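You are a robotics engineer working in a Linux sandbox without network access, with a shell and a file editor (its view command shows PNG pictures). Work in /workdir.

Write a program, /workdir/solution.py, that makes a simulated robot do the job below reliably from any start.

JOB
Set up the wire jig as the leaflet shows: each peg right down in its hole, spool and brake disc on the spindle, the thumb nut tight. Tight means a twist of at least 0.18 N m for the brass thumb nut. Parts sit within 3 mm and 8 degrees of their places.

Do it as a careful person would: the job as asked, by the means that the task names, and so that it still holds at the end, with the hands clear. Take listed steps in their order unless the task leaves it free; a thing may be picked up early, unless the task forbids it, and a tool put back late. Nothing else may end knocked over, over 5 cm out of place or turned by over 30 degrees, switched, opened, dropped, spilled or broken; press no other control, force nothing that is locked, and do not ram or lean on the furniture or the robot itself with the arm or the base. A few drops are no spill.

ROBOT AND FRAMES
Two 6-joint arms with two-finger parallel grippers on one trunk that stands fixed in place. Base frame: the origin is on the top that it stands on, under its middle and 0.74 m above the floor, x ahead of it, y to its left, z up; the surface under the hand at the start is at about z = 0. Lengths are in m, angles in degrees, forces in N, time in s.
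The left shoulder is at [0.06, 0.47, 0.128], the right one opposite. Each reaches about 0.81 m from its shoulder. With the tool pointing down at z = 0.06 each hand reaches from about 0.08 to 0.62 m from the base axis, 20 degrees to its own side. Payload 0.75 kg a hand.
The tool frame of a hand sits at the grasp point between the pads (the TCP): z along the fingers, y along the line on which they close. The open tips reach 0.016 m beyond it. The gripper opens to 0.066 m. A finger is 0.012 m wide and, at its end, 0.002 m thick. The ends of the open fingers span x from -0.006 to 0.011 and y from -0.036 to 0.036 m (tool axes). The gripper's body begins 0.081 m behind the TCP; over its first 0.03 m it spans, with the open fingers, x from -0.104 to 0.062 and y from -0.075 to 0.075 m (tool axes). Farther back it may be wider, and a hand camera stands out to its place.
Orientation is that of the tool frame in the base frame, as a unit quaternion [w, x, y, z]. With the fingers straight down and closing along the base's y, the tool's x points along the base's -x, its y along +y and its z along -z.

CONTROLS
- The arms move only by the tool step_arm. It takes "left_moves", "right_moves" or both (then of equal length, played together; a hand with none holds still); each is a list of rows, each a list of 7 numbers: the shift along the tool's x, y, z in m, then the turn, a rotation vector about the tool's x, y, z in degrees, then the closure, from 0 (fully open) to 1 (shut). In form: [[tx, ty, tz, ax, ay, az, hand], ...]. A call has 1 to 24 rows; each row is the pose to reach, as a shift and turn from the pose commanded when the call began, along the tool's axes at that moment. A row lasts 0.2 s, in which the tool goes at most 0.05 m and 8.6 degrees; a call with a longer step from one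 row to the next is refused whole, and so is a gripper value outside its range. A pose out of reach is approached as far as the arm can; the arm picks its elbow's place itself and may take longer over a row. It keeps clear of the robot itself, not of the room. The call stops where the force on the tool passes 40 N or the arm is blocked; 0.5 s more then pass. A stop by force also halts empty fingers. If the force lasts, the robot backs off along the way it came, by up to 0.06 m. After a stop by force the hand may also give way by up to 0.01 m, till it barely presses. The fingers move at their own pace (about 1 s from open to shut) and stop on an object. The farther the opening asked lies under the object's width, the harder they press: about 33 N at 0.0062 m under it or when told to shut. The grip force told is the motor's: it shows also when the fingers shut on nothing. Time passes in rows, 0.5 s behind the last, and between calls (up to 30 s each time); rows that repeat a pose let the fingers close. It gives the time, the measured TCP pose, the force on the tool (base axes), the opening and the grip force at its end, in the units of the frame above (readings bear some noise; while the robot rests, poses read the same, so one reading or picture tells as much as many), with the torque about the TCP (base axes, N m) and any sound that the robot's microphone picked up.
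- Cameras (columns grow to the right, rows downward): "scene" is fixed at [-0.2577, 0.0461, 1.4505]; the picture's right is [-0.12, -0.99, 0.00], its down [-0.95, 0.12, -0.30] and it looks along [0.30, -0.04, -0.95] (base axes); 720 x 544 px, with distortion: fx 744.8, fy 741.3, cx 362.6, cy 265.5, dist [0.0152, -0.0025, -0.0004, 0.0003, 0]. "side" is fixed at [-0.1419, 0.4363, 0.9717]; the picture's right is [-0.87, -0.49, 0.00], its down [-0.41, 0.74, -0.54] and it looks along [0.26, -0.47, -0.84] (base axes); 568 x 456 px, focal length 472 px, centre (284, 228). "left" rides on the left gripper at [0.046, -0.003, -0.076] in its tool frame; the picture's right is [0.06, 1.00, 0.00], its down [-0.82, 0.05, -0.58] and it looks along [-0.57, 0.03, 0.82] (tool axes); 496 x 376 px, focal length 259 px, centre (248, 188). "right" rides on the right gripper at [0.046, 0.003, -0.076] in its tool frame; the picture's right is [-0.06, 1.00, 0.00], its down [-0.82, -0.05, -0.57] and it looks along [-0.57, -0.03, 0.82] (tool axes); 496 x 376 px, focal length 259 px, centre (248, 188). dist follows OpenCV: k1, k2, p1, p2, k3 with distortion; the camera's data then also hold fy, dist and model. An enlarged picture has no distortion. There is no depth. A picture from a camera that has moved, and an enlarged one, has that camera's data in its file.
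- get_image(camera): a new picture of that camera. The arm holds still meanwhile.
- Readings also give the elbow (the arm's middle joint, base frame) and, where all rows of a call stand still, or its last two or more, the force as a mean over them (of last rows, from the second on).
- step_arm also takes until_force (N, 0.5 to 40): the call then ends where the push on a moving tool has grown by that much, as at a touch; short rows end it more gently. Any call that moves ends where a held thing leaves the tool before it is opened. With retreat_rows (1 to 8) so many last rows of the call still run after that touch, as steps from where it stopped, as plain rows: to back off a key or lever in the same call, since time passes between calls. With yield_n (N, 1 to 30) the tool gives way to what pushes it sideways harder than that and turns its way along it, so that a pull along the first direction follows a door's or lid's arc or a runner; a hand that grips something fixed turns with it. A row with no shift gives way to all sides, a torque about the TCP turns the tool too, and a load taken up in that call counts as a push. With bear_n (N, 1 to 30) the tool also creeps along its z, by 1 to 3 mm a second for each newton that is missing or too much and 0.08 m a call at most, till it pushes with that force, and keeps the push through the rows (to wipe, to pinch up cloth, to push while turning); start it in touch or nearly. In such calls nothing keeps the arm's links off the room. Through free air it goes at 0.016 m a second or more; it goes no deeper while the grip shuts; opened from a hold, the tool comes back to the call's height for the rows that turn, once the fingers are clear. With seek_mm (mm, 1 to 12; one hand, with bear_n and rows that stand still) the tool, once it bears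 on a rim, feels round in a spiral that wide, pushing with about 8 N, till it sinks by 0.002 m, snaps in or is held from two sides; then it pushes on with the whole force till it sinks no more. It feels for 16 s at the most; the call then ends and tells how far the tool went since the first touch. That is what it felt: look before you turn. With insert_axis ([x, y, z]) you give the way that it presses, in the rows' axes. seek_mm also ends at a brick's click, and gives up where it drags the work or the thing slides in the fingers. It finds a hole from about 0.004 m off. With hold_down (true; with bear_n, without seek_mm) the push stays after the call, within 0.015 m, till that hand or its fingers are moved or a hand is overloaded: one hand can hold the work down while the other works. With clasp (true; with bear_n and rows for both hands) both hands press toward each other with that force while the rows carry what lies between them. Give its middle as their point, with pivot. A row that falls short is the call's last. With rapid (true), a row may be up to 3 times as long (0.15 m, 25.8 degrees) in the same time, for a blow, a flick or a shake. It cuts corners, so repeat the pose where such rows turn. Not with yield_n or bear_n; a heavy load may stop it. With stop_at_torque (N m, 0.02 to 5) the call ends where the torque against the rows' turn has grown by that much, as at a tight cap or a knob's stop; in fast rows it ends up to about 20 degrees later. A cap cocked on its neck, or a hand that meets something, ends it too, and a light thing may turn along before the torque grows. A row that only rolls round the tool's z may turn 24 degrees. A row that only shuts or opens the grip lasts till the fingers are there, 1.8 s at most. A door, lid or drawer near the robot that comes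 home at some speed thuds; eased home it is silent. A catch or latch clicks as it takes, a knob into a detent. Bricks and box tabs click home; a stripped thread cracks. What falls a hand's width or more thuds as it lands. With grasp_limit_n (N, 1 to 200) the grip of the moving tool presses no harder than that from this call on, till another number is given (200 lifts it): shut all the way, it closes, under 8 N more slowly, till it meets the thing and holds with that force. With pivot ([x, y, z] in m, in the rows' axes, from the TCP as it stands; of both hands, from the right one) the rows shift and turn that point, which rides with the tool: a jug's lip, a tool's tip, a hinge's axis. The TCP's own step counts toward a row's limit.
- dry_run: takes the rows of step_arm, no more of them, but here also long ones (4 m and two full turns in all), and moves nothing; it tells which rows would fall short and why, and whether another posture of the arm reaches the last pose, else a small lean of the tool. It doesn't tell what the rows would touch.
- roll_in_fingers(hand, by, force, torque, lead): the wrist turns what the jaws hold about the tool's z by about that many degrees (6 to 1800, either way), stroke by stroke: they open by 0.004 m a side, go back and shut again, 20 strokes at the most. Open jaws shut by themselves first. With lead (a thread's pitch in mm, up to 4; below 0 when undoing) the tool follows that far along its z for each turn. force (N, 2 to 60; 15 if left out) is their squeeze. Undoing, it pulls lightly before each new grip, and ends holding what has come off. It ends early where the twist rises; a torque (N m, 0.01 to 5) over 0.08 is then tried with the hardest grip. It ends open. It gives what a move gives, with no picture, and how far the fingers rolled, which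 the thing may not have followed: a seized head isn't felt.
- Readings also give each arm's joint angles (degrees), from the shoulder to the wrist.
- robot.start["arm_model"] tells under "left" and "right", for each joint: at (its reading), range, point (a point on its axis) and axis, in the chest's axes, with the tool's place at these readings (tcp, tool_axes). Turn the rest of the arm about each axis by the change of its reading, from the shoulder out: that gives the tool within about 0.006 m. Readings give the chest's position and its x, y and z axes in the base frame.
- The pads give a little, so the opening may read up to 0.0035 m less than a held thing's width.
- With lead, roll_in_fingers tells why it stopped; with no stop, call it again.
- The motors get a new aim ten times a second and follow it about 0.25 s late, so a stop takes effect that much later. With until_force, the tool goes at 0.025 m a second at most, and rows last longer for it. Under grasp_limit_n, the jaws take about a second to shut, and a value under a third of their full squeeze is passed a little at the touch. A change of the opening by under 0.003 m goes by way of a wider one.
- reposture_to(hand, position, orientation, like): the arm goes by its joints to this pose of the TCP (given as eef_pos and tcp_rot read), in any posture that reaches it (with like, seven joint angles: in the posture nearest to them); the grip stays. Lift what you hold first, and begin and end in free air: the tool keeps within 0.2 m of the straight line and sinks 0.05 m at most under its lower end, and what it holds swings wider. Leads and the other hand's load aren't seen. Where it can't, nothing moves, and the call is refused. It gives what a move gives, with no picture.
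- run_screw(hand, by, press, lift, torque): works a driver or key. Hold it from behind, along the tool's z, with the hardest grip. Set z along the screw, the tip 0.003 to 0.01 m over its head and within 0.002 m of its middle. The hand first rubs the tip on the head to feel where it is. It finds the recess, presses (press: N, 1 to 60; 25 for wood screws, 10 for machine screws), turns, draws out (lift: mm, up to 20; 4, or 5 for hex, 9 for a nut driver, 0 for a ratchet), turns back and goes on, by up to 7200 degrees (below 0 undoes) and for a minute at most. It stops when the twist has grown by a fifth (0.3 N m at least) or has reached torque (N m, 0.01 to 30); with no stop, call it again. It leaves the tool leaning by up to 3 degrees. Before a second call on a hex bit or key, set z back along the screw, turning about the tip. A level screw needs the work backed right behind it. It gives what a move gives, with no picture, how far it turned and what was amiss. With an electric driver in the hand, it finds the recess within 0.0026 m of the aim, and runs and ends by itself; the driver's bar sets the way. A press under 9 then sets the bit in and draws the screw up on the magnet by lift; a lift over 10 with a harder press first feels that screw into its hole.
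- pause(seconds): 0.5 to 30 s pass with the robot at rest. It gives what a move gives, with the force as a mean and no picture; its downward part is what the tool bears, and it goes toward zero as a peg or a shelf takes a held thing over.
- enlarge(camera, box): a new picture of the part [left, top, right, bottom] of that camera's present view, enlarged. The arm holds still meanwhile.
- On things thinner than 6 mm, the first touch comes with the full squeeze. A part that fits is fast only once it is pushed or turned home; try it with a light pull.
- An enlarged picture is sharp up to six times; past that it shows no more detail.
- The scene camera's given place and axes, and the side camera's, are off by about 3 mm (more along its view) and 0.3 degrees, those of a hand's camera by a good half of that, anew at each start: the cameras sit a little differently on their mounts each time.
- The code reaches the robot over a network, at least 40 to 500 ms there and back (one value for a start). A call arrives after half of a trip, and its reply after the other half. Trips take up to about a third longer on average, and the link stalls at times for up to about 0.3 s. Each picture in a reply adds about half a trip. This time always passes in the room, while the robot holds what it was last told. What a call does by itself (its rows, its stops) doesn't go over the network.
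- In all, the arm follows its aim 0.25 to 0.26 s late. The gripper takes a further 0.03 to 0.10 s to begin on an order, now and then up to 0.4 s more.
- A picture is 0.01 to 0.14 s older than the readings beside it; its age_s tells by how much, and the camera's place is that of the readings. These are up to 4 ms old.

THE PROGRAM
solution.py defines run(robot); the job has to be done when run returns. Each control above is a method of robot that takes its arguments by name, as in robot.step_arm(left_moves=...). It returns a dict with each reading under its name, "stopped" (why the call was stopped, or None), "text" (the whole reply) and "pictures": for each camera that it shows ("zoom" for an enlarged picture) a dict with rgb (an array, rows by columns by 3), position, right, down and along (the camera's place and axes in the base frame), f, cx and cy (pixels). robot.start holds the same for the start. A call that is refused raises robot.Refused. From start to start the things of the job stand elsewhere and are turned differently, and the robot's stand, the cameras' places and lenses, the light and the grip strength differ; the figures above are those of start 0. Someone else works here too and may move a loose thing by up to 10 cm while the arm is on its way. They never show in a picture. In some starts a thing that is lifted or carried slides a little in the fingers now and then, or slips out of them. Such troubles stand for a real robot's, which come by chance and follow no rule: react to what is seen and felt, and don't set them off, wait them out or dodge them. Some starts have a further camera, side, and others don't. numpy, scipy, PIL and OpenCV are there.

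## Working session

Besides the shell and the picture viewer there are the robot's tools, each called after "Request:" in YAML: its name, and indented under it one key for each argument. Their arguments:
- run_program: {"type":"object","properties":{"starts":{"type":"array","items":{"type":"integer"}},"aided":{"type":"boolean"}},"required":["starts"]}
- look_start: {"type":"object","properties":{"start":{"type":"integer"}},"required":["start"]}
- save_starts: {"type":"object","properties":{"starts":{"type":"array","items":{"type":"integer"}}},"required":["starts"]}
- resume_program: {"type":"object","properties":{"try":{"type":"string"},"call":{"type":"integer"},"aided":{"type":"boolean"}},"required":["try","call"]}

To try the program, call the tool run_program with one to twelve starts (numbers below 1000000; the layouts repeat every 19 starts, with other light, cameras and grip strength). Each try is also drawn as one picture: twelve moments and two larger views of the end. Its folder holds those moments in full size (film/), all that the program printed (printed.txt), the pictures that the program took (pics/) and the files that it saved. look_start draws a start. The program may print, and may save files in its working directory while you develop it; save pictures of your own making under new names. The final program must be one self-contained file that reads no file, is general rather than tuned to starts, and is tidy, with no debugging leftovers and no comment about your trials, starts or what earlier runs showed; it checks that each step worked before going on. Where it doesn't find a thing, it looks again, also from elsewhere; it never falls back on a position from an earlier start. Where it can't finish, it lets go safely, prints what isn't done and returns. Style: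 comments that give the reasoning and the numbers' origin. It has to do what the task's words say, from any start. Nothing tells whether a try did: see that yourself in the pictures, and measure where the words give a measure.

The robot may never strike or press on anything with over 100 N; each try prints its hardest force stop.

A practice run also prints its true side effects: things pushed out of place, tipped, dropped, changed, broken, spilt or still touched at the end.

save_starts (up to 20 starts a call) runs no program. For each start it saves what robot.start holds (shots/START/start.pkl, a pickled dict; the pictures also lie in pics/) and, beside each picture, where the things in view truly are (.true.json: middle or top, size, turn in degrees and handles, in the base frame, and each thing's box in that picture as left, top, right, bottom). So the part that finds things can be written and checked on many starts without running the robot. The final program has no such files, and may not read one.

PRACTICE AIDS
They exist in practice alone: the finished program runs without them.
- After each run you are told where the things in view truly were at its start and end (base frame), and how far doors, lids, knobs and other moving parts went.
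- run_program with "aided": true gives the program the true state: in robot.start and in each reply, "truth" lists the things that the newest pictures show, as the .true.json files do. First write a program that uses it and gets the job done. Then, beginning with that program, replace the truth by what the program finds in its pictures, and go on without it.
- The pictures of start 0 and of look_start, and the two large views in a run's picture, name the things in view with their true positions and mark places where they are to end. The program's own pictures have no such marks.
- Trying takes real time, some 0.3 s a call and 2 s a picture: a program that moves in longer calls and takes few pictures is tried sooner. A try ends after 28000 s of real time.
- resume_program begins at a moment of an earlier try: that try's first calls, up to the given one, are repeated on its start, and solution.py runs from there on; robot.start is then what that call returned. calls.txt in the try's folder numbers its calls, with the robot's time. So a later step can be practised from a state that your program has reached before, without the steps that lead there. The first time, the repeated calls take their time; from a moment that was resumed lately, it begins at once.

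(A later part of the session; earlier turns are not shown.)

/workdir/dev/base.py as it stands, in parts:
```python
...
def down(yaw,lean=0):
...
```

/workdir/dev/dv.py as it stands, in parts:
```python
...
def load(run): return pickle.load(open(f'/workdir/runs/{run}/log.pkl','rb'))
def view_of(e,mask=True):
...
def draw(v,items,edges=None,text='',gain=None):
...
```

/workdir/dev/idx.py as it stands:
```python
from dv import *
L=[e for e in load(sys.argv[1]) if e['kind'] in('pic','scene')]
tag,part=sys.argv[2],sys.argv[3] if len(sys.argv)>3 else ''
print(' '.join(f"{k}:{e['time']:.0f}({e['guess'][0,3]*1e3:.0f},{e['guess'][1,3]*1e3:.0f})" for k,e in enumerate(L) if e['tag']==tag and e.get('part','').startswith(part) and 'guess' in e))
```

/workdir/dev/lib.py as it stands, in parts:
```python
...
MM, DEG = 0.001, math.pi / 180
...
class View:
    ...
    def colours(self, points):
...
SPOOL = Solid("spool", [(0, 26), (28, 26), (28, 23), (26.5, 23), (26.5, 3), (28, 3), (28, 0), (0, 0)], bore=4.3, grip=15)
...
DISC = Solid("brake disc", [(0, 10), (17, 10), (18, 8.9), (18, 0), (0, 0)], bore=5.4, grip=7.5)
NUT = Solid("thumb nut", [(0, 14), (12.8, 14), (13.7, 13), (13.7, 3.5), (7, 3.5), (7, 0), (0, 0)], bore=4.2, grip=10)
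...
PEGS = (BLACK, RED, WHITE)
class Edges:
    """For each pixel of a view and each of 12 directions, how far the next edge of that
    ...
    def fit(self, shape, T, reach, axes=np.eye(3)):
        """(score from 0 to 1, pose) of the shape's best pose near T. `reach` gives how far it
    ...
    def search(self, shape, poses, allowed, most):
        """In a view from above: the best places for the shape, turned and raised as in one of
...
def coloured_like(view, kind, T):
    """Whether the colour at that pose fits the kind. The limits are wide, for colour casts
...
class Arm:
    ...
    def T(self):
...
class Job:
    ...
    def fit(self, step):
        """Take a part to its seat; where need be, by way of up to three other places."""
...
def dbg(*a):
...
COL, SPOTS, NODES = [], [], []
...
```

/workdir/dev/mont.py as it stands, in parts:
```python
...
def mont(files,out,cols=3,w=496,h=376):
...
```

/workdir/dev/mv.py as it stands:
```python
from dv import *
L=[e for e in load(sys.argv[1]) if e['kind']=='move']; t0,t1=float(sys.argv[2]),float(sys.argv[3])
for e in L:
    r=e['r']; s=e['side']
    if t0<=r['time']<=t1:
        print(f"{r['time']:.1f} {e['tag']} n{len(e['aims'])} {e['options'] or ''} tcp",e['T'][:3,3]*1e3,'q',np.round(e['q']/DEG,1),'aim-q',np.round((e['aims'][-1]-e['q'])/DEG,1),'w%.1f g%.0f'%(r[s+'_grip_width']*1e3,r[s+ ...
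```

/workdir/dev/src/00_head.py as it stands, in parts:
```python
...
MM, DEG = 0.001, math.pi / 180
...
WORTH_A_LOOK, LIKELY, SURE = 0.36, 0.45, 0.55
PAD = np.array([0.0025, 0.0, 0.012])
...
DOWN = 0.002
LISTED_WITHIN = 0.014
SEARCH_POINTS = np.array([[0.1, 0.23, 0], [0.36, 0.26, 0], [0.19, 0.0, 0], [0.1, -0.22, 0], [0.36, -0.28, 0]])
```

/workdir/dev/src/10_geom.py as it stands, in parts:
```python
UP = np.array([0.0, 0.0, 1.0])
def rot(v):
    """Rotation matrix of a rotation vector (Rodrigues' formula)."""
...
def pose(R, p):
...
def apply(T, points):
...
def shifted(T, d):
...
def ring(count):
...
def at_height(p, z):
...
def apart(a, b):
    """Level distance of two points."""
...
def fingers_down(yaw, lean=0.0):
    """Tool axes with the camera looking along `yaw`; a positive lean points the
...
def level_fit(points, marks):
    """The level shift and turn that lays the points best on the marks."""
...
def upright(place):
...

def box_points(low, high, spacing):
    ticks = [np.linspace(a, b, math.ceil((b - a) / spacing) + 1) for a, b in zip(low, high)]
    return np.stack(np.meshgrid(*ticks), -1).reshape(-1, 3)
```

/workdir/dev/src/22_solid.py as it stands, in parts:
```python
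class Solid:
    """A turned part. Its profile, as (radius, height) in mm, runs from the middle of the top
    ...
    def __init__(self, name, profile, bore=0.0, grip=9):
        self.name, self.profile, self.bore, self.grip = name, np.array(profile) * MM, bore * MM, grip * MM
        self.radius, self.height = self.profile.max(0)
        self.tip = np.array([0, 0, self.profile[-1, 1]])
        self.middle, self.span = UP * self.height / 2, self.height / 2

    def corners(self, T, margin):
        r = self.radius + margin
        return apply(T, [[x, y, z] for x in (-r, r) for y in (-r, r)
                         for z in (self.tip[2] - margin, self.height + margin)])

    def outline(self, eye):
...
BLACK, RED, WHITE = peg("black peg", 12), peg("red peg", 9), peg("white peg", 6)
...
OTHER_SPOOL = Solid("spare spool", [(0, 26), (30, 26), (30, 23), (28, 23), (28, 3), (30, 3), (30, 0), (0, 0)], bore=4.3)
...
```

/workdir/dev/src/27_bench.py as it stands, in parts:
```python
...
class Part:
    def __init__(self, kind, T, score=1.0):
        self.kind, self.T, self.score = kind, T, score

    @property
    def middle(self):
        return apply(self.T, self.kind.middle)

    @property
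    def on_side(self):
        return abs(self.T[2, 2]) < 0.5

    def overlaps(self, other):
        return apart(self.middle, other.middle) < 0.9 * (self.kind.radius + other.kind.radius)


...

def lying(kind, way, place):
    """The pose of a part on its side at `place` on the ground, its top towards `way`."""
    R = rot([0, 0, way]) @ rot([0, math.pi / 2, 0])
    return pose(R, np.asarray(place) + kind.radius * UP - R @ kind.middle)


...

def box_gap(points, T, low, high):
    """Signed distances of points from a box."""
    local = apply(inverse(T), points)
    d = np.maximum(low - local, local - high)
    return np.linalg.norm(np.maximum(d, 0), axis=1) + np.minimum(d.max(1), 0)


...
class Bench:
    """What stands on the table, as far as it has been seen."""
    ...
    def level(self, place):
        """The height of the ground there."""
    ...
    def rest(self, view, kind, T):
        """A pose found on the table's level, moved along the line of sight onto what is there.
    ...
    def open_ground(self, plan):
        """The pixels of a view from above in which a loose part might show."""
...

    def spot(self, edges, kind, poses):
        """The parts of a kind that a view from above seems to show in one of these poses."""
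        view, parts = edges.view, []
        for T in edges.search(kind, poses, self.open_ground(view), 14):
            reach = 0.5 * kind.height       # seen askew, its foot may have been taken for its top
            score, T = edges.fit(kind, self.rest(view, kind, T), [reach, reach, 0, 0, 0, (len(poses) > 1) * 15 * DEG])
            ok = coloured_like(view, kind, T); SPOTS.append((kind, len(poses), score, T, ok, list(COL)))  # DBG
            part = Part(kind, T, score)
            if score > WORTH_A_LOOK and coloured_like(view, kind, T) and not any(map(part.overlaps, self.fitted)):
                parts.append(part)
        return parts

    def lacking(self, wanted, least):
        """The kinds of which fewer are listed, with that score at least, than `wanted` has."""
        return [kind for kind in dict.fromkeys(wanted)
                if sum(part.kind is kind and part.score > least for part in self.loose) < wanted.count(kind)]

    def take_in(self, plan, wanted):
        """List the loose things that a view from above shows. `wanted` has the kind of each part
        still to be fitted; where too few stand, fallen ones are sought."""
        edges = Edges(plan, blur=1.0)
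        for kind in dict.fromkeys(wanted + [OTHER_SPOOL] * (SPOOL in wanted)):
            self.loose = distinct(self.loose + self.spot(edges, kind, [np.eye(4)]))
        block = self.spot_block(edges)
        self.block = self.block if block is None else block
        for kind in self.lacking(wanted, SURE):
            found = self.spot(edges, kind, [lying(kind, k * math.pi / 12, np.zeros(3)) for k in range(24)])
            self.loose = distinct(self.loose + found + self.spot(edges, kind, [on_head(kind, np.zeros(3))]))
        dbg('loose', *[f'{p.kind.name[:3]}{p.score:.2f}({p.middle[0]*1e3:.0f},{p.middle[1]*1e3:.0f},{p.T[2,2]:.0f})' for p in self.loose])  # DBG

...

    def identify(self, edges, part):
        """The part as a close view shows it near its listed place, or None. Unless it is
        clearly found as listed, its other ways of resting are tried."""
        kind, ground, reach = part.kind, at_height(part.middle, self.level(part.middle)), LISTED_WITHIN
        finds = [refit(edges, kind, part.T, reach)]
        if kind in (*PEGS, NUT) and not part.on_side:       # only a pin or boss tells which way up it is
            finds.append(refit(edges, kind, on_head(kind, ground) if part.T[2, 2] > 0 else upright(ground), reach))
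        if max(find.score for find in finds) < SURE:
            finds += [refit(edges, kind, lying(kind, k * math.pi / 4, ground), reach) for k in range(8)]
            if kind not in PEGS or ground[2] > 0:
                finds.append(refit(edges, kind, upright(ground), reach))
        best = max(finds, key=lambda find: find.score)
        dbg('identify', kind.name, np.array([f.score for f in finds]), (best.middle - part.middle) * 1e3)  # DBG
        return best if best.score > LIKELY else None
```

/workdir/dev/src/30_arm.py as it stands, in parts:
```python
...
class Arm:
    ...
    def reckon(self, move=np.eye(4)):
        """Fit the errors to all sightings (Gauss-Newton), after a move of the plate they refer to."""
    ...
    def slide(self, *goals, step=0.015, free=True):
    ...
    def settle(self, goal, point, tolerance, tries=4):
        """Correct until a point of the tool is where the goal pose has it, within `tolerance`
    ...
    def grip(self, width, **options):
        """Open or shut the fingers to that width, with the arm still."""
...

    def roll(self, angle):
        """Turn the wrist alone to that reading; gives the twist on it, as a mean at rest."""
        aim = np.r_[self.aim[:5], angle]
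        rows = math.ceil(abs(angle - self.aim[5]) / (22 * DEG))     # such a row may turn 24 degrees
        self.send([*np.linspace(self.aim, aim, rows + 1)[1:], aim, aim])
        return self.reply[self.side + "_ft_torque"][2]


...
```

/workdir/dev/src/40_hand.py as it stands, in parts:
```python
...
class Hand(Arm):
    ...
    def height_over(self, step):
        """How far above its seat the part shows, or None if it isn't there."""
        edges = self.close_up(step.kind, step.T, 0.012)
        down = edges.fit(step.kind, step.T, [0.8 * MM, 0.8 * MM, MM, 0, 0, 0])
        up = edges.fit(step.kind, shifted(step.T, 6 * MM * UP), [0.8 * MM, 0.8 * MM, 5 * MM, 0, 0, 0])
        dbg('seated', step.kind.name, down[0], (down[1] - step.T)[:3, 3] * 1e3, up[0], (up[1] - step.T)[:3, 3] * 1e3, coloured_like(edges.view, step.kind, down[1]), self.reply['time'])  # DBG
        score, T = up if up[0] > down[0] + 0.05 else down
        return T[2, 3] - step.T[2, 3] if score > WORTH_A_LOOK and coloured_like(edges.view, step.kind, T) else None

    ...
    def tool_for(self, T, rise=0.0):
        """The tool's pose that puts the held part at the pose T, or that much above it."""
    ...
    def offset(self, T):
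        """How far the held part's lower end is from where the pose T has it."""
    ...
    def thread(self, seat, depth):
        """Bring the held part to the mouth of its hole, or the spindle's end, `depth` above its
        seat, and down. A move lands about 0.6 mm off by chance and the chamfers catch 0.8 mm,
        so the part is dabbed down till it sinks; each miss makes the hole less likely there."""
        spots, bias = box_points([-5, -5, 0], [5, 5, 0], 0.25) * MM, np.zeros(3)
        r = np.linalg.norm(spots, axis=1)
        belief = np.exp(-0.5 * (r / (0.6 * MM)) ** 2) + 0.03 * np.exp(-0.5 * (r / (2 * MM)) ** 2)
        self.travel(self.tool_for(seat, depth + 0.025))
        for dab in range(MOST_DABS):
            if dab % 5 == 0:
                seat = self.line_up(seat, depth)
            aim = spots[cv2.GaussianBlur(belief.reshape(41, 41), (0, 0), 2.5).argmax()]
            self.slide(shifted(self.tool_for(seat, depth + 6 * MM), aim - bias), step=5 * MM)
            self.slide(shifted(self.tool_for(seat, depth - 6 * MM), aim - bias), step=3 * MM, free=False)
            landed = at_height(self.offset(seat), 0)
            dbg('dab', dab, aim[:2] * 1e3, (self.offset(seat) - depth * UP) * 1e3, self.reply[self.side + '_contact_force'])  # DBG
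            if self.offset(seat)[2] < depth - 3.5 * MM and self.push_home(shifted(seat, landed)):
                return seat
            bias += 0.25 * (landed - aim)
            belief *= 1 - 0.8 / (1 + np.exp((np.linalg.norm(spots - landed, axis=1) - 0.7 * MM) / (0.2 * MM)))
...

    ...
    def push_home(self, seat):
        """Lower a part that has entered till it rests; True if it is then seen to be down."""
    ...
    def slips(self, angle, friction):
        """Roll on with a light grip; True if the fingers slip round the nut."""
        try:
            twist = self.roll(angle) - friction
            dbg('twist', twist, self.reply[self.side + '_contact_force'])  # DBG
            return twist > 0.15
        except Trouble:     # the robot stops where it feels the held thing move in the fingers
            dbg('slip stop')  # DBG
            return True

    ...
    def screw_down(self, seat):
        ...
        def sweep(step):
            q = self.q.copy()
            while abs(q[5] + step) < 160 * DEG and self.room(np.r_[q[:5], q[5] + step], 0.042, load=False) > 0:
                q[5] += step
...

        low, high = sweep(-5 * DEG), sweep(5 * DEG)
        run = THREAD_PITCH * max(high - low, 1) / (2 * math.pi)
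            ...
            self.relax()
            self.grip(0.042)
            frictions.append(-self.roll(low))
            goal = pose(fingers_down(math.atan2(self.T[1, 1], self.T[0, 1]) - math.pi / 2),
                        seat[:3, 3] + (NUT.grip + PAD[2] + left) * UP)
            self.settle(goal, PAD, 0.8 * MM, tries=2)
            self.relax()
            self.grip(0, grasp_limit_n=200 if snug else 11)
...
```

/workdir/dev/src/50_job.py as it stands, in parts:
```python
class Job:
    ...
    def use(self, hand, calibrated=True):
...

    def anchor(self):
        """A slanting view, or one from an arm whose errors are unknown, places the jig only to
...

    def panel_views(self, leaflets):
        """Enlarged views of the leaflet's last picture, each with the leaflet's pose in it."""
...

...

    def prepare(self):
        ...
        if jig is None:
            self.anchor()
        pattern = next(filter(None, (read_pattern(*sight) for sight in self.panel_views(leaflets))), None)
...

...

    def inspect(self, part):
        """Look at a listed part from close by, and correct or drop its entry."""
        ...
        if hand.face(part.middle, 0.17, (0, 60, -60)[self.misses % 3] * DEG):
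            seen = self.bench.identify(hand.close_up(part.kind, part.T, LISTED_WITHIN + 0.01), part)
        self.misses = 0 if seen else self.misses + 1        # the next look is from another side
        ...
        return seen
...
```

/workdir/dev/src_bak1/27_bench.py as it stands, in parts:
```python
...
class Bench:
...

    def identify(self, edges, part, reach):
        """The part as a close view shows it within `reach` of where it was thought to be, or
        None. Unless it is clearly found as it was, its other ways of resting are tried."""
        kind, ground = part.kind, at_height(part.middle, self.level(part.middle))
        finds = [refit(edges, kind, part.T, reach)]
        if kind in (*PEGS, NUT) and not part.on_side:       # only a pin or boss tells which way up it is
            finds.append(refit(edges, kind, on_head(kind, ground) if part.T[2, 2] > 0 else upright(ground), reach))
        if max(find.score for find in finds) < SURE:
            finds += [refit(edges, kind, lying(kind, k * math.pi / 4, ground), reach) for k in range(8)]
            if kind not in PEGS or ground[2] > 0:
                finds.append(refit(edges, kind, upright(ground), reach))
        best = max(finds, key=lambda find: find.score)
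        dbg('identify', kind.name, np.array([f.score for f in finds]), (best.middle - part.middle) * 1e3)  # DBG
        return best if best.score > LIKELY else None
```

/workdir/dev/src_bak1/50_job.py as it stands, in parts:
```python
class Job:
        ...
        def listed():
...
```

```bash
cd /workdir; grep -v '^block\|^sight\|^plan' runs/016_start3/dbg.txt | cut -c1-170 | head -100 | awk 'NR<30 || NR>55'; cd dev; cat > cu.py <<'E'
from dv import *
L=[e for e in load(sys.argv[1]) if e['kind'] in('pic','scene')]
K={k.name:k for k in (*PEGS,SPOOL,DISC,NUT)}
ims=[]
for k in sys.argv[3:]:
    e=L[int(k)]; v=view_of(e); kind=K[e['part']]; T=e['guess']
    E=Edges(v,np.clip(0.25*MM*v.f[0]/np.linalg.norm(T[:3,3]-v.eye),1.2,2.2)); s,F=E.fit(kind,T,[.014,.014,0,0,0,0]); ok=coloured_like(v,kind,F)
    ims.append(draw(v,[(kind,F)],E,f"{k} {s:.2f} {ok} {np.array(COL)}"))
mont(ims,'/tmp/m.png',int(sys.argv[2]))
E
python3 cu.py 016_start19 4 203 204 205 212 247 255 288 289
```

```text
leaflet 0.58 [0.24, 0.29, 0.29, 0.48]
leaflet 0.84 [0.24, 0.25, 0.25, 0.81]
jig 25 1.7639029 1.1528541 [280.89 -15.36  26.  ] -89.98
panel 0.88
pattern {2: 'r', 6: 'w', 8: 'w', 10: 'r', 12: 'w', 14: 'r', 16: 'b', 18: 'b', 22: 'w'} [280.89 -15.36  26.  ]
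loose bla0.79(335,306,1) spo0.78(203,-318,1) bla0.76(405,218,1) thu0.75(213,-434,1) red0.75(356,207,1) red0.73(297,246,1) red0.70(385,316,1) whi0.64(286,295,1) bra0.62(37
== black peg 0 16.50
errors left [-0.69 -0.09  0.2   2.2  -0.95  1.37] [ 3.81  1.98 -0.01]
identify black peg [0.69 0.47] [ 0.98 -1.68  0.  ]
refit 0.64 [-0.11 -0.13  0.  ]
at grasp [ 0.88 -0.27  0.36]
hold 0.68 [-0.01 -0.21 -0.57] -0.33 22.40
dab 0 [0. 0.] [ 0.63 -0.82 -1.02] [2.4, -5.5, 11.8]
dab 1 [0.   0.25] [ 0.43 -0.12 -3.23] [0.9, -4.5, 2.2]
dab 2 [-0.25  0.25] [ 0.52 -0.42 -3.42] [0.8, -0.5, 2.9]
dab 3 [-0.5   0.25] [ 0.35 -0.1  -2.22] [0.5, -1.1, 3.4]
dab 4 [-0.5   0.25] [-0.04  0.01 -1.01] [1.3, -1.1, 4.6]
hold 0.69 [ 0.03 -0.01  0.02] -0.25 22.40
dab 5 [-0.75  0.25] [-0.66  1.02  0.06] [0.8, 0.3, 6.3]
dab 6 [-0.75 -0.25] [-0.29 -0.4  -1.14] [-2.5, 5.6, 4.0]
dab 7 [-1.  0.] [-0.87 -0.38 -0.43] [-1.4, 3.9, 4.0]
dab 8 [0.5 1. ] [ 0.02 -0.25 -0.95] [1.1, -2.1, 4.8]
dab 9 [0.5 1. ] [-0.01 -0.16 -2.62] [1.2, -4.1, 2.5]
hold 0.69 [-0.01  0.04  0.01] -0.32 22.40
dab 10 [0.5 1. ] [-0.23 -0.09 -2.01] [-0.5, -2.0, 2.4]
dab 11 [0.5 1. ] [-0.12  1.32  0.08] [-1.2, 2.2, 7.1]
dab 12 [1.   0.75] [2.11 1.87 0.17] [1.2, -2.2, 6.9]
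dab 13 [1.   0.75] [1.91 1.47 0.27] [2.3, -1.1, 7.4]
dab 14 [1.   0.75] [ 1.86  0.6  -0.12] [2.0, -2.9, 7.2]
dab 36 [ 2.25 -1.25] [ 2.65 -0.78 -0.09] [0.5, 1.3, 8.3]
dab 37 [-1.   -1.25] [-1.5  -0.34  0.18] [-2.8, 4.2, 7.8]
dab 38 [0.75 2.75] [0.1  2.26 0.11] [2.1, -3.9, 11.0]
dab 39 [-0.75 -1.5 ] [ 0.28 -1.15 -0.59] [3.1, -3.6, 9.8]
hold 0.72 [-0.08  0.    0.31] 0.15 22.40
dab 40 [-1.  -1.5] [-0.78 -1.38 -0.8 ] [2.7, -4.2, 9.8]
dab 41 [1. 3.] [ 0.82  2.42 -0.01] [0.7, -1.3, 9.4]
dab 42 [ 2.25 -2.  ] [ 2.03 -2.93 -0.37] [3.0, -5.4, 11.5]
dab 43 [ 0.   -3.25] [-0.21 -3.44 -0.37] [2.8, -4.3, 11.2]
dab 44 [0.   0.75] [-1.04  0.8   0.02] [-0.3, -0.9, 9.3]
hold 0.68 [ 0.18  0.05 -0.19] 0.34 22.40
dab 45 [-3.25  0.  ] [-2.05  0.66 -0.13] [-1.0, 2.8, 7.0]
dab 46 [ 2.25 -1.5 ] [ 2.03 -1.77 -0.2 ] [2.2, -5.5, 11.4]
dab 47 [-2.75 -1.75] [-2.77 -1.7  -0.01] [2.8, -4.7, 12.4]
TROUBLE the black peg doesn't go in
hold 0.72 [ 0.1  -0.08 -0.36] 0.18 22.40
== black peg 1 237.10
seated black peg 0.00 [ 0.05  0.35 -0.42] 0.02 [-0.39 -0.37  9.87] True 240.20
seated black peg 0.00 [-0.5 -0.3 -0.7] 0.00 [0.12 0.   9.99] False 244.90
identify black peg [0.71 0.54] [ 0.21 -1.66  0.  ]
refit 0.68 [-0.34  0.03  0.  ]
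at grasp [0.12 0.58 0.18]
hold 0.72 [-0.01 -0.1  -0.46] -0.21 22.40
dab 0 [0. 0.] [ 0.36 -0.16 -6.1 ] [0.3, -1.2, 2.8]
push [ 0.4  -0.31 -0.2 ] [0.1, -1.1, 9.3]
hold 0.71 [ 0.27 -0.04 -0.47] -0.02 22.40
seated black peg 0.69 [ 0.36 -0.27 -0.18] 0.69 [ 0.25 -0.02  1.08] True 275.90
== black peg 0 275.90
loose spo0.78(203,-318,1) bla0.77(175,179,1) thu0.76(214,-434,1) red0.74(297,246,1) red0.73(356,207,1) red0.66(384,316,1) bra0.64(376,-323,1) whi0.61(394,267,1) whi0.61(3
identify black peg [0.36 0.32 0.16 0.16 0.22 0.26 0.2  0.18 0.27 0.31] [-0.74  7.91  0.  ]
errors right [ 0.61 -0.48  0.26 -1.68 -1.29  1.23] [2.63 2.14 0.99]
loose spo0.78(203,-318,1) thu0.76(214,-434,1) red0.74(297,246,1) red0.73(356,207,1) bra0.66(374,-321,1) red0.66(384,316,1) whi0.61(394,267,1) whi0.61(345,256,1) whi0.59(2
loose spo0.78(203,-318,1) thu0.76(214,-434,1) red0.74(297,246,1) red0.73(356,207,1) bra0.66(374,-321,1) red0.66(384,316,1) whi0.61(394,267,1) whi0.61(345,256,1) whi0.59(2
identify black peg [0.36 0.34 0.34 0.17 0.2  0.15 0.32 0.16 0.14 0.2 ] [-3.8  -3.16  0.  ]
loose spo0.78(203,-318,1) thu0.76(214,-434,1) red0.76(296,244,1) red0.73(356,207,1) bra0.66(374,-321,1) red0.66(384,314,1) whi0.65(345,255,1) whi0.64(286,293,1) whi0.61(3
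identify black peg [0.37 0.39 0.14 0.26 0.24 0.19 0.17 0.32 0.28 0.15] [ -8.7   -9.17 -21.  ]
loose spo0.78(203,-318,1) thu0.76(214,-434,1) red0.76(296,244,1) red0.73(356,207,1) bra0.66(374,-321,1) red0.66(384,314,1) whi0.65(345,255,1) whi0.64(286,293,1) whi0.61(3
identify black peg [0.4  0.33 0.16 0.18 0.22 0.25 0.17 0.17 0.31 0.29] [-2.84 10.43  0.  ]
loose spo0.78(203,-318,1) thu0.76(214,-434,1) red0.76(296,244,1) red0.73(356,207,1) bra0.66(374,-321,1) red0.66(384,314,1) whi0.65(345,255,1) whi0.64(286,293,1) whi0.61(3
TROUBLE no black peg is to be found
== black peg 1 411.20
seated black peg 0.00 [ 0.04  0.16 -0.16] 0.03 [ 0.4   0.11 10.02] True 430.10
seated black peg 0.01 [ 0.71 -0.11  1.  ] 0.01 [-0.53 -0.    2.45] False 434.80
loose spo0.78(203,-318,1) bla0.77(175,179,1) thu0.75(213,-434,1) red0.74(296,246,1) red0.73(356,207,1) red0.65(384,316,1) bra0.64(376,-323,1) whi0.61(394,267,1) whi0.60(3
identify black peg [0.34 0.34 0.3  0.14 0.22 0.17 0.27 0.12 0.2  0.18] [ 10.56  -0.32 -21.  ]
```

View /tmp/m.png

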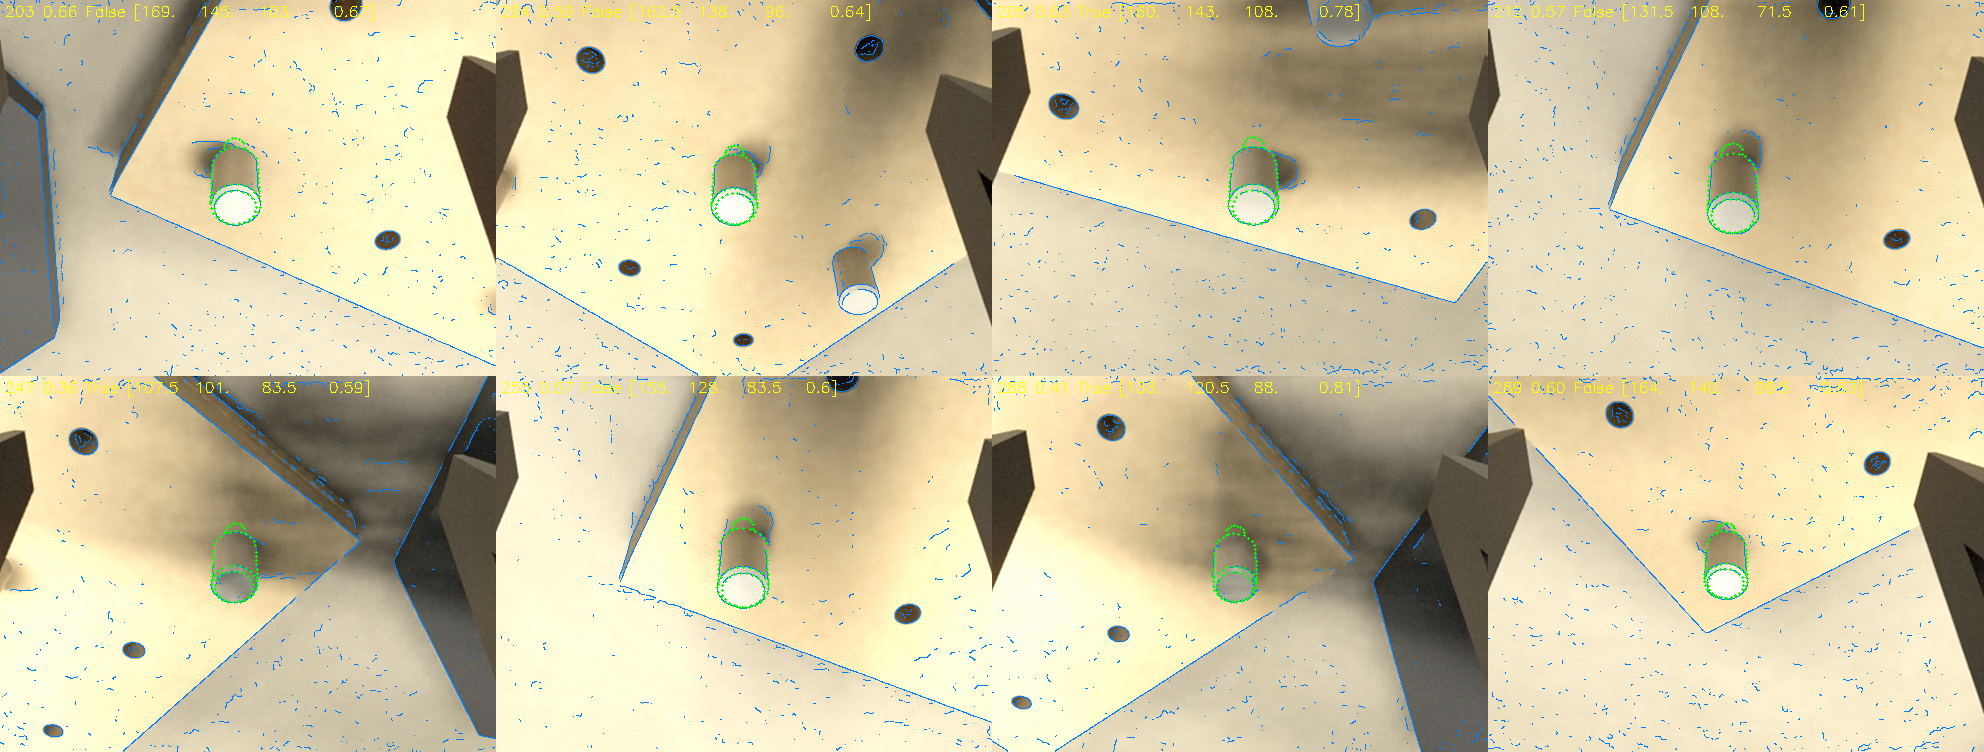

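```bash
cd /workdir/dev; cat > ed.py <<'E'
def sub(f,a,b,n=1):
    f='/workdir/dev/src/'+f if not f.startswith('/') else f
    s=open(f).read(); assert s.count(a)==n or (n==0 and s.count(a)),(f,a,s.count(a))
    open(f,'w').write(s.replace(a,b))
def block(f,start,end,new):
    f='/workdir/dev/src/'+f
    s=open(f).read(); assert s.count(start)==1,(start,s.count(start)); i=s.index(start); j=s.index(end,i+1) if end else len(s)
    open(f,'w').write(s[:i]+new+s[j:])
E
python3 - <<'E'
import json
for s in range(19):
    d=json.load(open(f'/workdir/shots/{s}/pics/000_scene.true.json'))['things']
    print(s,[(t['name'],t['centre'],t['tilt']) for t in d if (t.get('tilt') and 'leaflet' not in t['name']) or ('peg' in t['name'] and 'block' not in t['name'] and t['centre'][2]<.02)],end='; ')
E
grep -n '\[2, 2\]\|on_side' src/*.py | cut -c1-170
```

```text
0 []; 1 []; 2 []; 3 [('small white peg', [0.322, 0.139, 0.006], 90)]; 4 []; 5 []; 6 []; 7 []; 8 [('black earring card', [0.321, -0.843, 0.039], 2)]; 9 []; 10 []; 11 []; 12 []; 13 []; 14 []; 15 []; 16 []; 17 []; 18 []; src/27_bench.py:14:    def on_side(self):
src/27_bench.py:15:        return abs(self.T[2, 2]) < 0.5
src/27_bench.py:43:    height = kind.height - 2 * MM if abs(T[2, 2]) > 0.5 and kind not in PEGS else kind.height / 2
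src/27_bench.py:56:    score, T = edges.fit(kind, T, [reach, reach, 0, 0, 0, 25 * DEG * (abs(T[2, 2]) < 0.5)])
src/27_bench.py:132:        if kind in PEGS and T[2, 2] > 0.5:
src/27_bench.py:207:        if self.level(part.middle) == BLOCK_Z and min(part.T[2, 2], seen.T[2, 2]) > 0.5:
src/27_bench.py:219:        if kind in (*PEGS, NUT) and not part.on_side:       # only a pin or boss tells which way up it is
src/27_bench.py:220:            finds.append(refit(edges, kind, on_head(kind, ground) if part.T[2, 2] > 0 else upright(ground), reach))
src/40_hand.py:130:        start, end = (shifted(T, 2 * MM * (abs(T[2, 2]) < 0.5) * UP) for T in (part.T, target))
src/40_hand.py:135:                first += 0.4 * (end[2, 2] > 0.5 and lean > 35 * DEG)    # the camera would hardly see the hole
src/40_hand.py:140:        dbg('plan', self.side, kind.name, bound, None if best is None else math.atan2(-best.hold[0, 2], -best.hold[2, 2]) / DEG)  # DBG
src/40_hand.py:181:        new = inverse(self.T) @ T; dbg('hold', score, (apply(new, kind.tip) - apply(self.held.T, kind.tip)) * 1e3, math.atan2(-new[0, 2], -new[2, 2]) /
src/50_job.py:181:        if direct and (direct.cost < 3.6 or part.T[2, 2] > 0.5):
src/50_job.py:215:            if kind in PEGS and put[2, 2] > 0.5:
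```

```bash
cd /workdir/dev; python3 - <<'E'
from ed import *
sub('10_geom.py','''def box_points(''','''def stands(T):
    return T[2, 2] > 0.9


def tipped(T):
    return abs(T[2, 2]) < 0.9


def box_points(''')
sub('22_solid.py','''        self.middle, self.span = UP * self.height / 2, self.height / 2
''','''        self.middle, self.span = UP * self.height / 2, self.height / 2
        self.head = Solid(name, [*profile[:4], (0, 0)]) if self.tip[2] < 0 else self

    def shown(self, T):
        """What shows of the part at rest: a standing peg has its pin in a hole."""
        return self.head if stands(T) else self
''')
b='27_bench.py'
sub(b,'''    @property
    def on_side(self):
        return abs(self.T[2, 2]) < 0.5

''','')
block(b,'def lying(','def box_gap','''def lying(kind, way, place, tilt=90 * DEG):
    """The pose of a part on the ground at `place`, tilted with its top towards `way`."""
    R = rot([0, 0, way]) @ rot([0, tilt, 0])
    lowest = (kind.profile @ [-math.sin(tilt), math.cos(tilt)]).min()
    return pose(R, np.asarray(place) - at_height(R @ kind.middle, lowest))


def on_head(kind, place):
    return lying(kind, 0, place, math.pi)


def fallen(kind, place, ways):
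    """Poses of a tipped part. The black peg is so wide that it also rests on its pin and its
    rim, which lie 11 mm apart along it and 10 mm across: at 48 degrees."""
    return [lying(kind, 2 * math.pi * k / ways, place, tilt * DEG)
            for tilt in ((90, 48) if kind is BLACK else (90,)) for k in range(ways)]


def coloured_like(view, kind, T):
    """Whether the colour at that pose fits the kind, on its upper face or half way down. The
    limits are wide: a side takes on the ground's colour, and gleams make black grey."""
    around = np.median(view.colours(apply(T, kind.middle) + (kind.radius + 15 * MM) * ring(16)).mean(1))
    for height in [kind.height / 2] + [kind.height * stands(T)] * (not tipped(T)):
        r, g, b = np.median(view.colours(apply(T, 0.65 * kind.radius * ring(16) + height * UP)), 0)
        light, grey = (r + g + b) / 3 / around, max(r, g, b) < 1.6 * min(r, g, b) + 8
        COL[:] = [r, g, b, light]  # DBG
        if {BLACK: grey and light < 1.0, SPOOL: grey and light < 1.2, OTHER_SPOOL: grey and light < 1.2,
                WHITE: grey and light > 0.35, RED: r > 1.3 * g and b > 0.65 * g, DISC: b > 1.2 * r,
                NUT: g > 0.65 * r and (r > 1.3 * b or light > 1.0)}[kind]:
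            return True
    return False


def refit(edges, kind, T, reach, turn=25 * DEG):
    """The best find of a part that rests as at the pose T, within `reach` of it."""
    score, T = edges.fit(kind.shown(T), T, [reach, reach, 0, 0, 0, turn * tipped(T)])
    return Part(kind, T, score * coloured_like(edges.view, kind, T))


''')
sub(b,'if kind in PEGS and T[2, 2] > 0.5:','if kind in PEGS and stands(T):')
sub(b,'min(part.T[2, 2], seen.T[2, 2]) > 0.5','stands(part.T) and stands(seen.T)')
block(b,'    def spot(self','    def lacking','''    def spot(self, edges, kind, poses):
        """The parts of a kind that a view from above seems to show in one of these poses. Seen
        askew, a part's foot may be taken for its top, hence the reach of the second fit."""
        places = edges.search(kind.shown(poses[0]), poses, self.open_ground(edges.view), 14)
        parts = [refit(edges, kind, self.rest(edges.view, kind, T), 0.5 * kind.height, 15 * DEG) for T in places]
        return [part for part in parts if part.score > WORTH_A_LOOK and not any(map(part.overlaps, self.fitted))]

''')
sub(b,'[lying(kind, k * math.pi / 12, np.zeros(3)) for k in range(24)]','fallen(kind, np.zeros(3), 24)')
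block(b,'    def identify(',None,'''    def identify(self, edges, part, reach):
        """The part as a close view shows it near its listed place, or None. Unless it is
        clearly found as listed, its other ways of resting are tried. In deep shade a weak find
        will do, if it is just where a clear one was listed."""
        kind, ground = part.kind, at_height(part.middle, self.level(part.middle))
        finds = [refit(edges, kind, part.T, reach)]
        if kind in (*PEGS, NUT) and not tipped(part.T):     # only a pin or boss tells which way up it is
            finds.append(refit(edges, kind, on_head(kind, ground) if stands(part.T) else upright(ground), reach))
        if max(find.score for find in finds) < SURE:
            poses = fallen(kind, ground, 8) + [upright(ground)] * (kind not in PEGS or int(ground[2] > 0))
            finds += [refit(edges, kind, T, reach) for T in poses]
        best = max(finds, key=lambda find: find.score)
        dbg('identify', kind.name, np.array([f.score for f in finds]), (best.middle - part.middle) * 1e3)  # DBG
        confirmed = part.score > LIKELY and best is finds[0] and apart(best.middle, part.middle) < 3 * MM
        return best if best.score > (WORTH_A_LOOK if confirmed else LIKELY) else None
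''')
h='40_hand.py'
sub(h,'2 * MM * (abs(T[2, 2]) < 0.5) * UP','2 * MM * tipped(T) * UP')
sub(h,'(end[2, 2] > 0.5 and lean','(stands(end) and lean')
sub(h,'down = edges.fit(step.kind, step.T','down = edges.fit(step.kind.head, step.T')
sub(h,'up = edges.fit(step.kind, shifted','up = edges.fit(step.kind.head, shifted')
sub(h,'''            self.slide(shifted(self.tool_for(seat, depth - 6 * MM), aim - bias), step=3 * MM, free=False)
            landed = at_height(self.offset(seat), 0)
            dbg('dab', dab, aim[:2] * 1e3, (self.offset(seat) - depth * UP) * 1e3, self.reply[self.side + '_contact_force'])  # DBG
            if self.offset(seat)[2] < depth - 3.5 * MM and self.push_home(shifted(seat, landed)):
                return seat
''','''            for press in (6, 9, 12):    # the joints' friction can hold the hand some mm above its aim
                self.slide(shifted(self.tool_for(seat, depth - press * MM), aim - bias), step=3 * MM, free=False)
                sunk = depth - self.offset(seat)[2]
                dbg('dab', dab, aim[:2] * 1e3, (self.offset(seat) - depth * UP) * 1e3, self.reply[self.side + '_contact_force'])  # DBG
                if sunk > 3.5 * MM or self.reply[self.side + "_contact_force"][2] > (7 if sunk < 1.5 * MM else 12):
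                    break
            landed = at_height(self.offset(seat), 0)
            if sunk > 3.5 * MM and self.push_home(shifted(seat, landed)):
                return seat
''')
sub(h,'''            twist = self.roll(angle) - friction
''','''            twist = self.roll(angle, stop_at_torque=0.1) - friction
''')
sub(h,'''        """Roll on with a light grip; True if the fingers slip round the nut."""''','''        """Roll on with a light grip; True if the nut stops. Fingers that went on slipping round
        it would walk off it."""''')
sub(h,'''        except Trouble:     # the robot stops where it feels the held thing move in the fingers
            dbg('slip stop')  # DBG''','''        except Trouble:
            dbg('slip stop', self.reply['stopped'][:70], self.q[5] / DEG, self.width * 1e3)  # DBG''')
sub(h,'step], 0.042, load=False)','step], WIDE, load=False)')
sub(h,'''            self.grip(0.042)
            frictions.append(-self.roll(low))
            goal = pose(fingers_down(math.atan2(self.T[1, 1], self.T[0, 1]) - math.pi / 2),
                        seat[:3, 3] + (NUT.grip + PAD[2] + left) * UP)
            self.settle(goal, PAD, 0.8 * MM, tries=2)
''','''            self.grip(WIDE)
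            self.settle(centred(), PAD, 3 * MM)
            frictions.append(-self.roll(low))
            goal = centred()
            self.settle(goal, PAD, 0.8 * MM, tries=2)
''')
sub(h,'''        low, high = sweep''','''        def centred():
            return pose(fingers_down(math.atan2(self.T[1, 1], self.T[0, 1]) - math.pi / 2),
                        seat[:3, 3] + (NUT.grip + PAD[2] + left) * UP)

        low, high = sweep''')
sub('30_arm.py','def roll(self, angle):','def roll(self, angle, **options):')
sub('30_arm.py','[1:], aim, aim])','[1:], aim, aim], **options)')
open('src/00_head.py','a').write('WIDE = 0.052\n')
j='50_job.py'
sub(j,'part.T[2, 2] > 0.5)','stands(part.T))')
sub(j,'put[2, 2] > 0.5','stands(put)')
block(j,'    def anchor','    def panel_views','''    def anchor(self, plan):
        """A slanting view, or one from an arm whose errors are unknown, places the jig only to
        1 or 2 cm. Seen from it, the arms' feet then seem displaced; it is moved till they aren't.
        The scene camera has errors of its own, so it is also moved by what a part seems off there."""
        def move_jig(move):
            bench.jig = move @ bench.jig
            for hand in self.hands:
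                hand.reckon(move)
            dbg('anchor', bench.jig[:3, 3] * 1e3, math.atan2(bench.jig[1, 0], bench.jig[0, 0]) / DEG)  # DBG

        bench, feet = self.bench, np.array([self.use(hand).chain.shoulder for hand in self.hands])
        for _ in range(3):
            move_jig(level_fit(feet + [at_height(hand.errors[12:14], 0) for hand in self.hands], feet))
        bench.take_in(plan, [BLACK, RED, DISC])
        for part in bench.loose[:4]:
            if part in bench.loose and (seen := self.inspect(part, 0.024)):
                move_jig(upright(at_height(part.middle - seen.middle, 0)))
                break
        bench.loose = []

''')
sub(j,'self.anchor()','self.anchor(plan)')
sub(j,'def inspect(self, part):','def inspect(self, part, reach=0.014):')
sub(j,'LISTED_WITHIN + 0.01), part)','reach + 0.01), part, reach)')
sub('00_head.py','LISTED_WITHIN = 0.014\n','')
E
./build.sh run.py; python3 a19.py | grep -v ^block; cat > idn.py <<'E'
from dv import *
L=[e for e in load(sys.argv[1]) if e['kind'] in('pic','scene')]
K={k.name:k for k in (*PEGS,SPOOL,DISC,NUT)}
B=Bench([[.06,.47,.128],[.06,-.47,.128]]); ims=[]
for k in sys.argv[3:]:
    e=L[int(k)]; v=view_of(e); kind=K[e['part']]; T=e['guess']; B.level=lambda p:(0.021 if T[2,2]>.9 and sys.argv[1]!='016_start3' else 0)
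    E=Edges(v,np.clip(0.25*MM*v.f[0]/np.linalg.norm(T[:3,3]-v.eye),1.2,2.2)); p=B.identify(E,Part(kind,T),.014)
    ims.append(draw(v,[(kind.shown(p.T),p.T)] if p else [],E,f"{k} {p and p.score}"))
mont(ims,'/tmp/m.png',int(sys.argv[2]),372,282)
E
python3 idn.py 016_start19 4 203 204 205 212 247 255 288 289; python3 idx.py 016_start3 locate black
```

```text
jig 25 1.7404425 1.1316358 [217.12  -4.88  26.  ] -89.70
leaflet 0.66 [0.22, 0.23, 0.5, 0.59]
loose thu0.77(319,-262,1) bla0.77(207,225,1) spo0.74(54,-315,1) whi0.74(189,272,1) whi0.74(142,253,1) red0.74(171,319,1) red0.74(161,206,1) bla0.73(124,300,1) red0.71(96,235,1) bra0.68(247,-221,1) whi0.68(77,281,1) whi0.65(114,187,1) spa0.49(554,-455,1)
1 16.137731075286865
jig 25 1.9231428 1.1618891 [320.51 -20.59  26.  ] -90.18
leaflet 0.76 [0.27, 0.32, 0.65, 0.75]
loose bla0.78(306,204,1) red0.77(196,189,1) red0.77(250,286,1) bla0.76(209,258,1) spo0.75(133,-302,1) red0.74(265,175,1) whi0.69(278,245,1) thu0.67(289,-361,1) whi0.66(237,217,1) whi0.65(224,147,1) whi0.59(167,230,1) bra0.59(307,-254,1)
2 16.029418230056763
jig 25 1.7685652 1.1434777 [280.9  -15.37  26.  ] -89.97
leaflet 0.81 [0.29, 0.32, 0.35, 0.69]
loose bla0.78(335,306,1) spo0.77(204,-318,1) bla0.72(405,218,1) red0.70(356,208,1) thu0.69(213,-434,1) red0.68(296,246,1) whi0.65(286,295,1) bra0.62(376,-323,1) red0.61(384,316,1) whi0.61(395,266,1) whi0.60(345,256,1) whi0.47(329,134,0)
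3 16.990156412124634
jig 25 1.9984589 1.3318549 [235.56 -15.81  26.  ] -90.44
leaflet 0.75 [0.26, 0.29, 0.56, 0.6]
loose bla0.79(340,226,1) spo0.78(180,-317,1) bla0.76(379,120,1) whi0.74(290,232,1) whi0.72(384,170,1) red0.72(329,126,1) red0.71(285,182,1) red0.71(390,221,1) whi0.71(334,176,1) whi0.69(278,132,1) thu0.67(291,-254,1) bra0.66(277,-320,1) spa0.39(539,-552,1)
12 14.872844934463501
identify white peg [0.72 0.44] [0.39 0.42 0.  ]
identify white peg [0.67 0.43] [ 0.56 -0.28  0.  ]
identify white peg [0.67 0.43] [-0.13  0.24  0.  ]
identify white peg [0.64 0.38] [ 0.03 -0.18  0.  ]
identify white peg [0.42 0.3  0.24 0.21 0.17 0.06 0.22 0.18 0.15 0.08 0.42] [ 0.34 -0.41  0.  ]
identify white peg [0.62 0.37] [ 0.3  -0.19  0.  ]
identify white peg [0.44 0.21 0.25 0.24 0.05 0.06 0.25 0.21 0.15 0.13 0.44] [0.19 0.92 0.  ]
identify white peg [0.63 0.38] [-0.03  1.27  0.  ]
15:62(335,306) 42:250(405,218) 58:299(175,179) 72:362(173,184) 77:383(181,183) 82:402(177,176) 100:458(175,179) 109:497(173,185) 114:515(181,183) 119:536(177,177) 137:597(175,179) 146:638(173,184) 151:656(181,183) 156:677(177,177) 174:738(175,179) 183:776(173,184) 188:795(181,183) 193:815(177,177)
```

```bash
cd /workdir/dev; python3 idn.py 016_start3 4 58 72 77 82
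```

```text
identify black peg [0.36 0.31 0.16 0.16 0.22 0.26 0.2  0.18 0.27 0.31 0.14 0.13 0.31 0.31 0.13 0.12 0.18 0.19] [-0.74  7.91  0.  ]
identify black peg [0.36 0.35 0.34 0.17 0.2  0.15 0.32 0.16 0.14 0.2  0.26 0.12 0.11 0.27 0.27 0.2  0.12 0.24] [-3.8  -3.16  0.  ]
identify black peg [0.37 0.36 0.14 0.26 0.24 0.19 0.17 0.32 0.28 0.15 0.23 0.32 0.27 0.15 0.13 0.24 0.22 0.17] [0.57 4.47 0.  ]
identify black peg [0.4  0.33 0.16 0.18 0.22 0.25 0.17 0.17 0.31 0.29 0.15 0.08 0.35 0.36 0.15 0.13 0.18 0.24] [-2.84 10.43  0.  ]
```

View /tmp/m.png

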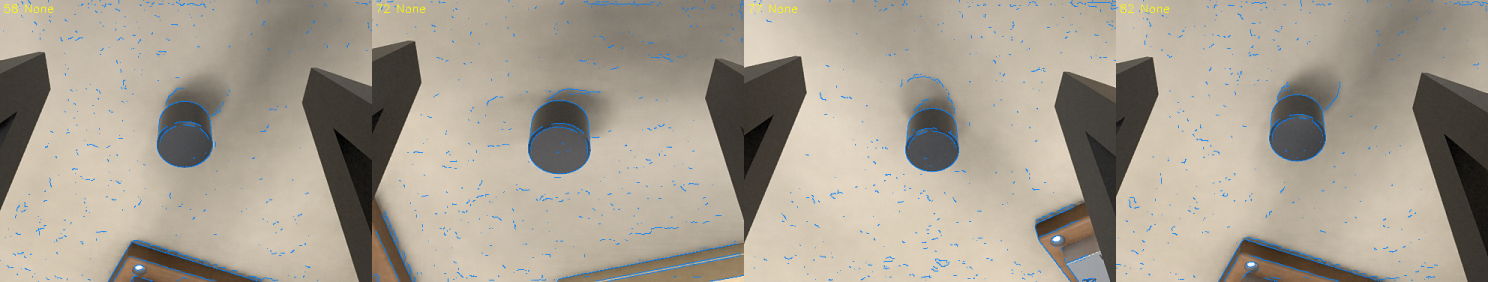

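```bash
cd /workdir/dev; cat > a25.py <<'E'
from dv import *
L=[e for e in load('016_start3') if e['kind'] in('pic','scene')]
for k in (58,72,77,82):
    e=L[k]; v=view_of(e); T=e['guess']
    E=Edges(v,np.clip(0.25*MM*v.f[0]/np.linalg.norm(T[:3,3]-v.eye),1.2,2.2))
    for z in (.004,.0075,.011):
        s,F=E.fit(BLACK.head,upright([.175,.183,z]),[.014,.014,0,.3,.3,0]); print(k,z,'%.2f'%s,F[:3,3]*1e3,F[:3,2])
E
python3 a25.py; python3 mv.py 016_start3 226 237 | cut -c1-200; python3 mv.py 016_start3 66 82 | cut -c1-200
```

```text
58 0.004 0.50 [179.01 176.96   4.01] [-0.   -0.05  1.  ]
58 0.0075 0.62 [178.39 177.78   7.5 ] [-0.    0.01  1.  ]
58 0.011 0.69 [177.39 179.95  11.  ] [-0. -0.  1.]
72 0.004 0.57 [181.46 179.45   4.  ] [ 0.02 -0.01  1.  ]
72 0.0075 0.70 [179.83 179.59   7.5 ] [0. 0. 1.]
72 0.011 0.71 [178.12 180.02  11.  ] [-0.03 -0.    1.  ]
77 0.004 0.58 [174.91 176.86   4.  ] [-0.02 -0.01  1.  ]
77 0.0075 0.70 [175.37 178.05   7.5 ] [0.02 0.01 1.  ]
77 0.011 0.71 [177.09 180.15  11.  ] [ 0.01 -0.01  1.  ]
82 0.004 0.58 [178.98 176.94   4.  ] [ 0.   -0.02  1.  ]
82 0.0075 0.67 [178.29 178.25   7.5 ] [-0. -0.  1.]
82 0.011 0.75 [177.37 180.04  11.  ] [0. 0. 1.]
228.3 thread n12  tcp [179.42 178.67  63.95] q [ 69.4   0.3 123.2  -2.7  56.4   7.8] aim-q [ 0.4 -0.8  0.4  0.  -0.2  0. ] w22.4 g33 F [3.8, -6.6, -1.0] tz -0.09 
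232.3 thread n9  tcp [178.35 179.03  30.94] q [ 69.5   4.3 125.8  -2.5  49.9   7.5] aim-q [-0.   0.5  0.1  0.3  0.2 -0.3] w22.4 g33 F [-1.2, 2.3, 8.3] tz -0.02 
233.3 thread n2  tcp [178.36 178.94  30.95] q [ 69.5   4.2 125.9  -2.5  49.7   7.5] aim-q [ 0.  -0.6 -0.1 -0.   0.1  0. ] w22.4 g33 F [-0.8, 0.7, 0.0] tz 0.02 
234.5 thread n2  tcp [178.47 178.55  31.04] q [ 69.5   4.2 125.9  -2.6  49.6   7.6] aim-q [-0.  -0.6 -0.1  0.1  0.2 -0.1] w34.4 g0 F [0.3, -0.1, -0.7] tz 0.03 
235.9 thread n4  tcp [179.13 177.95  48.83] q [ 69.6   1.6 125.   -2.8  52.3   7.6] aim-q [-0.  -0.8 -0.8  0.2  0.7 -0. ] w34.4 g0 F [-0.1, 0.8, -5.1] tz -0.03 
67.3 pick n4  tcp [337.29 302.98  41.63] q [ 32.3   4.7 122.6  -2.   54.   -0.4] aim-q [ 0.4 -0.2  0.3 -0.3 -0.3  0.3] w40.0 g0 F [2.2, -0.7, 3.3] tz -0.05 
68.3 pick n2  tcp [336.48 302.58  41.03] q [ 32.4   4.7 122.6  -1.9  54.   -0.2] aim-q [-0.1 -0.8 -0.1 -0.  -0.1 -0.2] w40.0 g0 F [-3.7, 1.7, -1.3] tz 0.08 
69.7 pick n2 {'grasp_limit_n': 200} tcp [337.17 303.    41.42] q [ 32.4   4.7 122.6  -2.1  53.8  -0.2] aim-q [-0.1 -0.7 -0.1  0.2  0.  -0.2] w22.4 g33 F [1.3, -0.6, 0.3] tz -0.12 
71.2 pick n4  tcp [336.56 302.6   56.83] q [ 32.4   2.8 121.5  -1.9  56.8  -0.3] aim-q [-0.  -1.2 -0.6 -0.2  0.2  0.1] w22.4 g32 F [-1.5, -0.3, -5.3] tz 0.07 
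72.4 pick n3  tcp [336.9  303.43  90.28] q [ 32.3  -0.6 118.3  -2.2  63.5  -0.2] aim-q [ 0.  -1.2 -0.6 -0.2  0.2  0.3] w22.4 g33 F [0.9, -0.7, -4.2] tz -0.09 
75.2 thread n11  tcp [313.99  16.24  80.04] q [62.  36.7 63.8 -2.3 81.  -0.1] aim-q [ 0.3 -0.5 -0.4  0.2 -0.1  0.3] w22.4 g33 F [-6.1, 10.6, -1.5] tz -0.14 
76.0 thread n1  tcp [313.76  14.92  70.4 ] q [62.  37.3 64.8 -2.  79.4 -0.1] aim-q [ 0.  -0.6  0.8  0.  -0.5  0. ] w22.4 g33 F [-0.2, -0.3, 2.9] tz 0.06 
78.7 thread n2  tcp [314.92  16.04  61.36] q [62.  37.9 65.4 -2.5 78.5 -0.2] aim-q [ 0.  -0.5  0.7  0.1 -0.5 -0.3] w22.4 g33 F [-2.4, 1.9, 1.7] tz 0.07 
80.1 thread n4  tcp [314.48  14.53  55.83] q [62.  38.1 66.1 -2.2 77.1 -0.2] aim-q [-0.  -0.1  1.2  0.2 -1.   0.4] w22.4 g33 F [2.4, -5.5, 11.8] tz -0.12 
81.1 thread n2  tcp [313.85  15.81  57.11] q [61.9 38.2 65.7 -2.1 78.  -0.3] aim-q [ 0.  -1.9 -0.3 -0.1  0.2  0.5] w22.4 g34 F [-0.1, -0.9, -4.9] tz -0.12 
```

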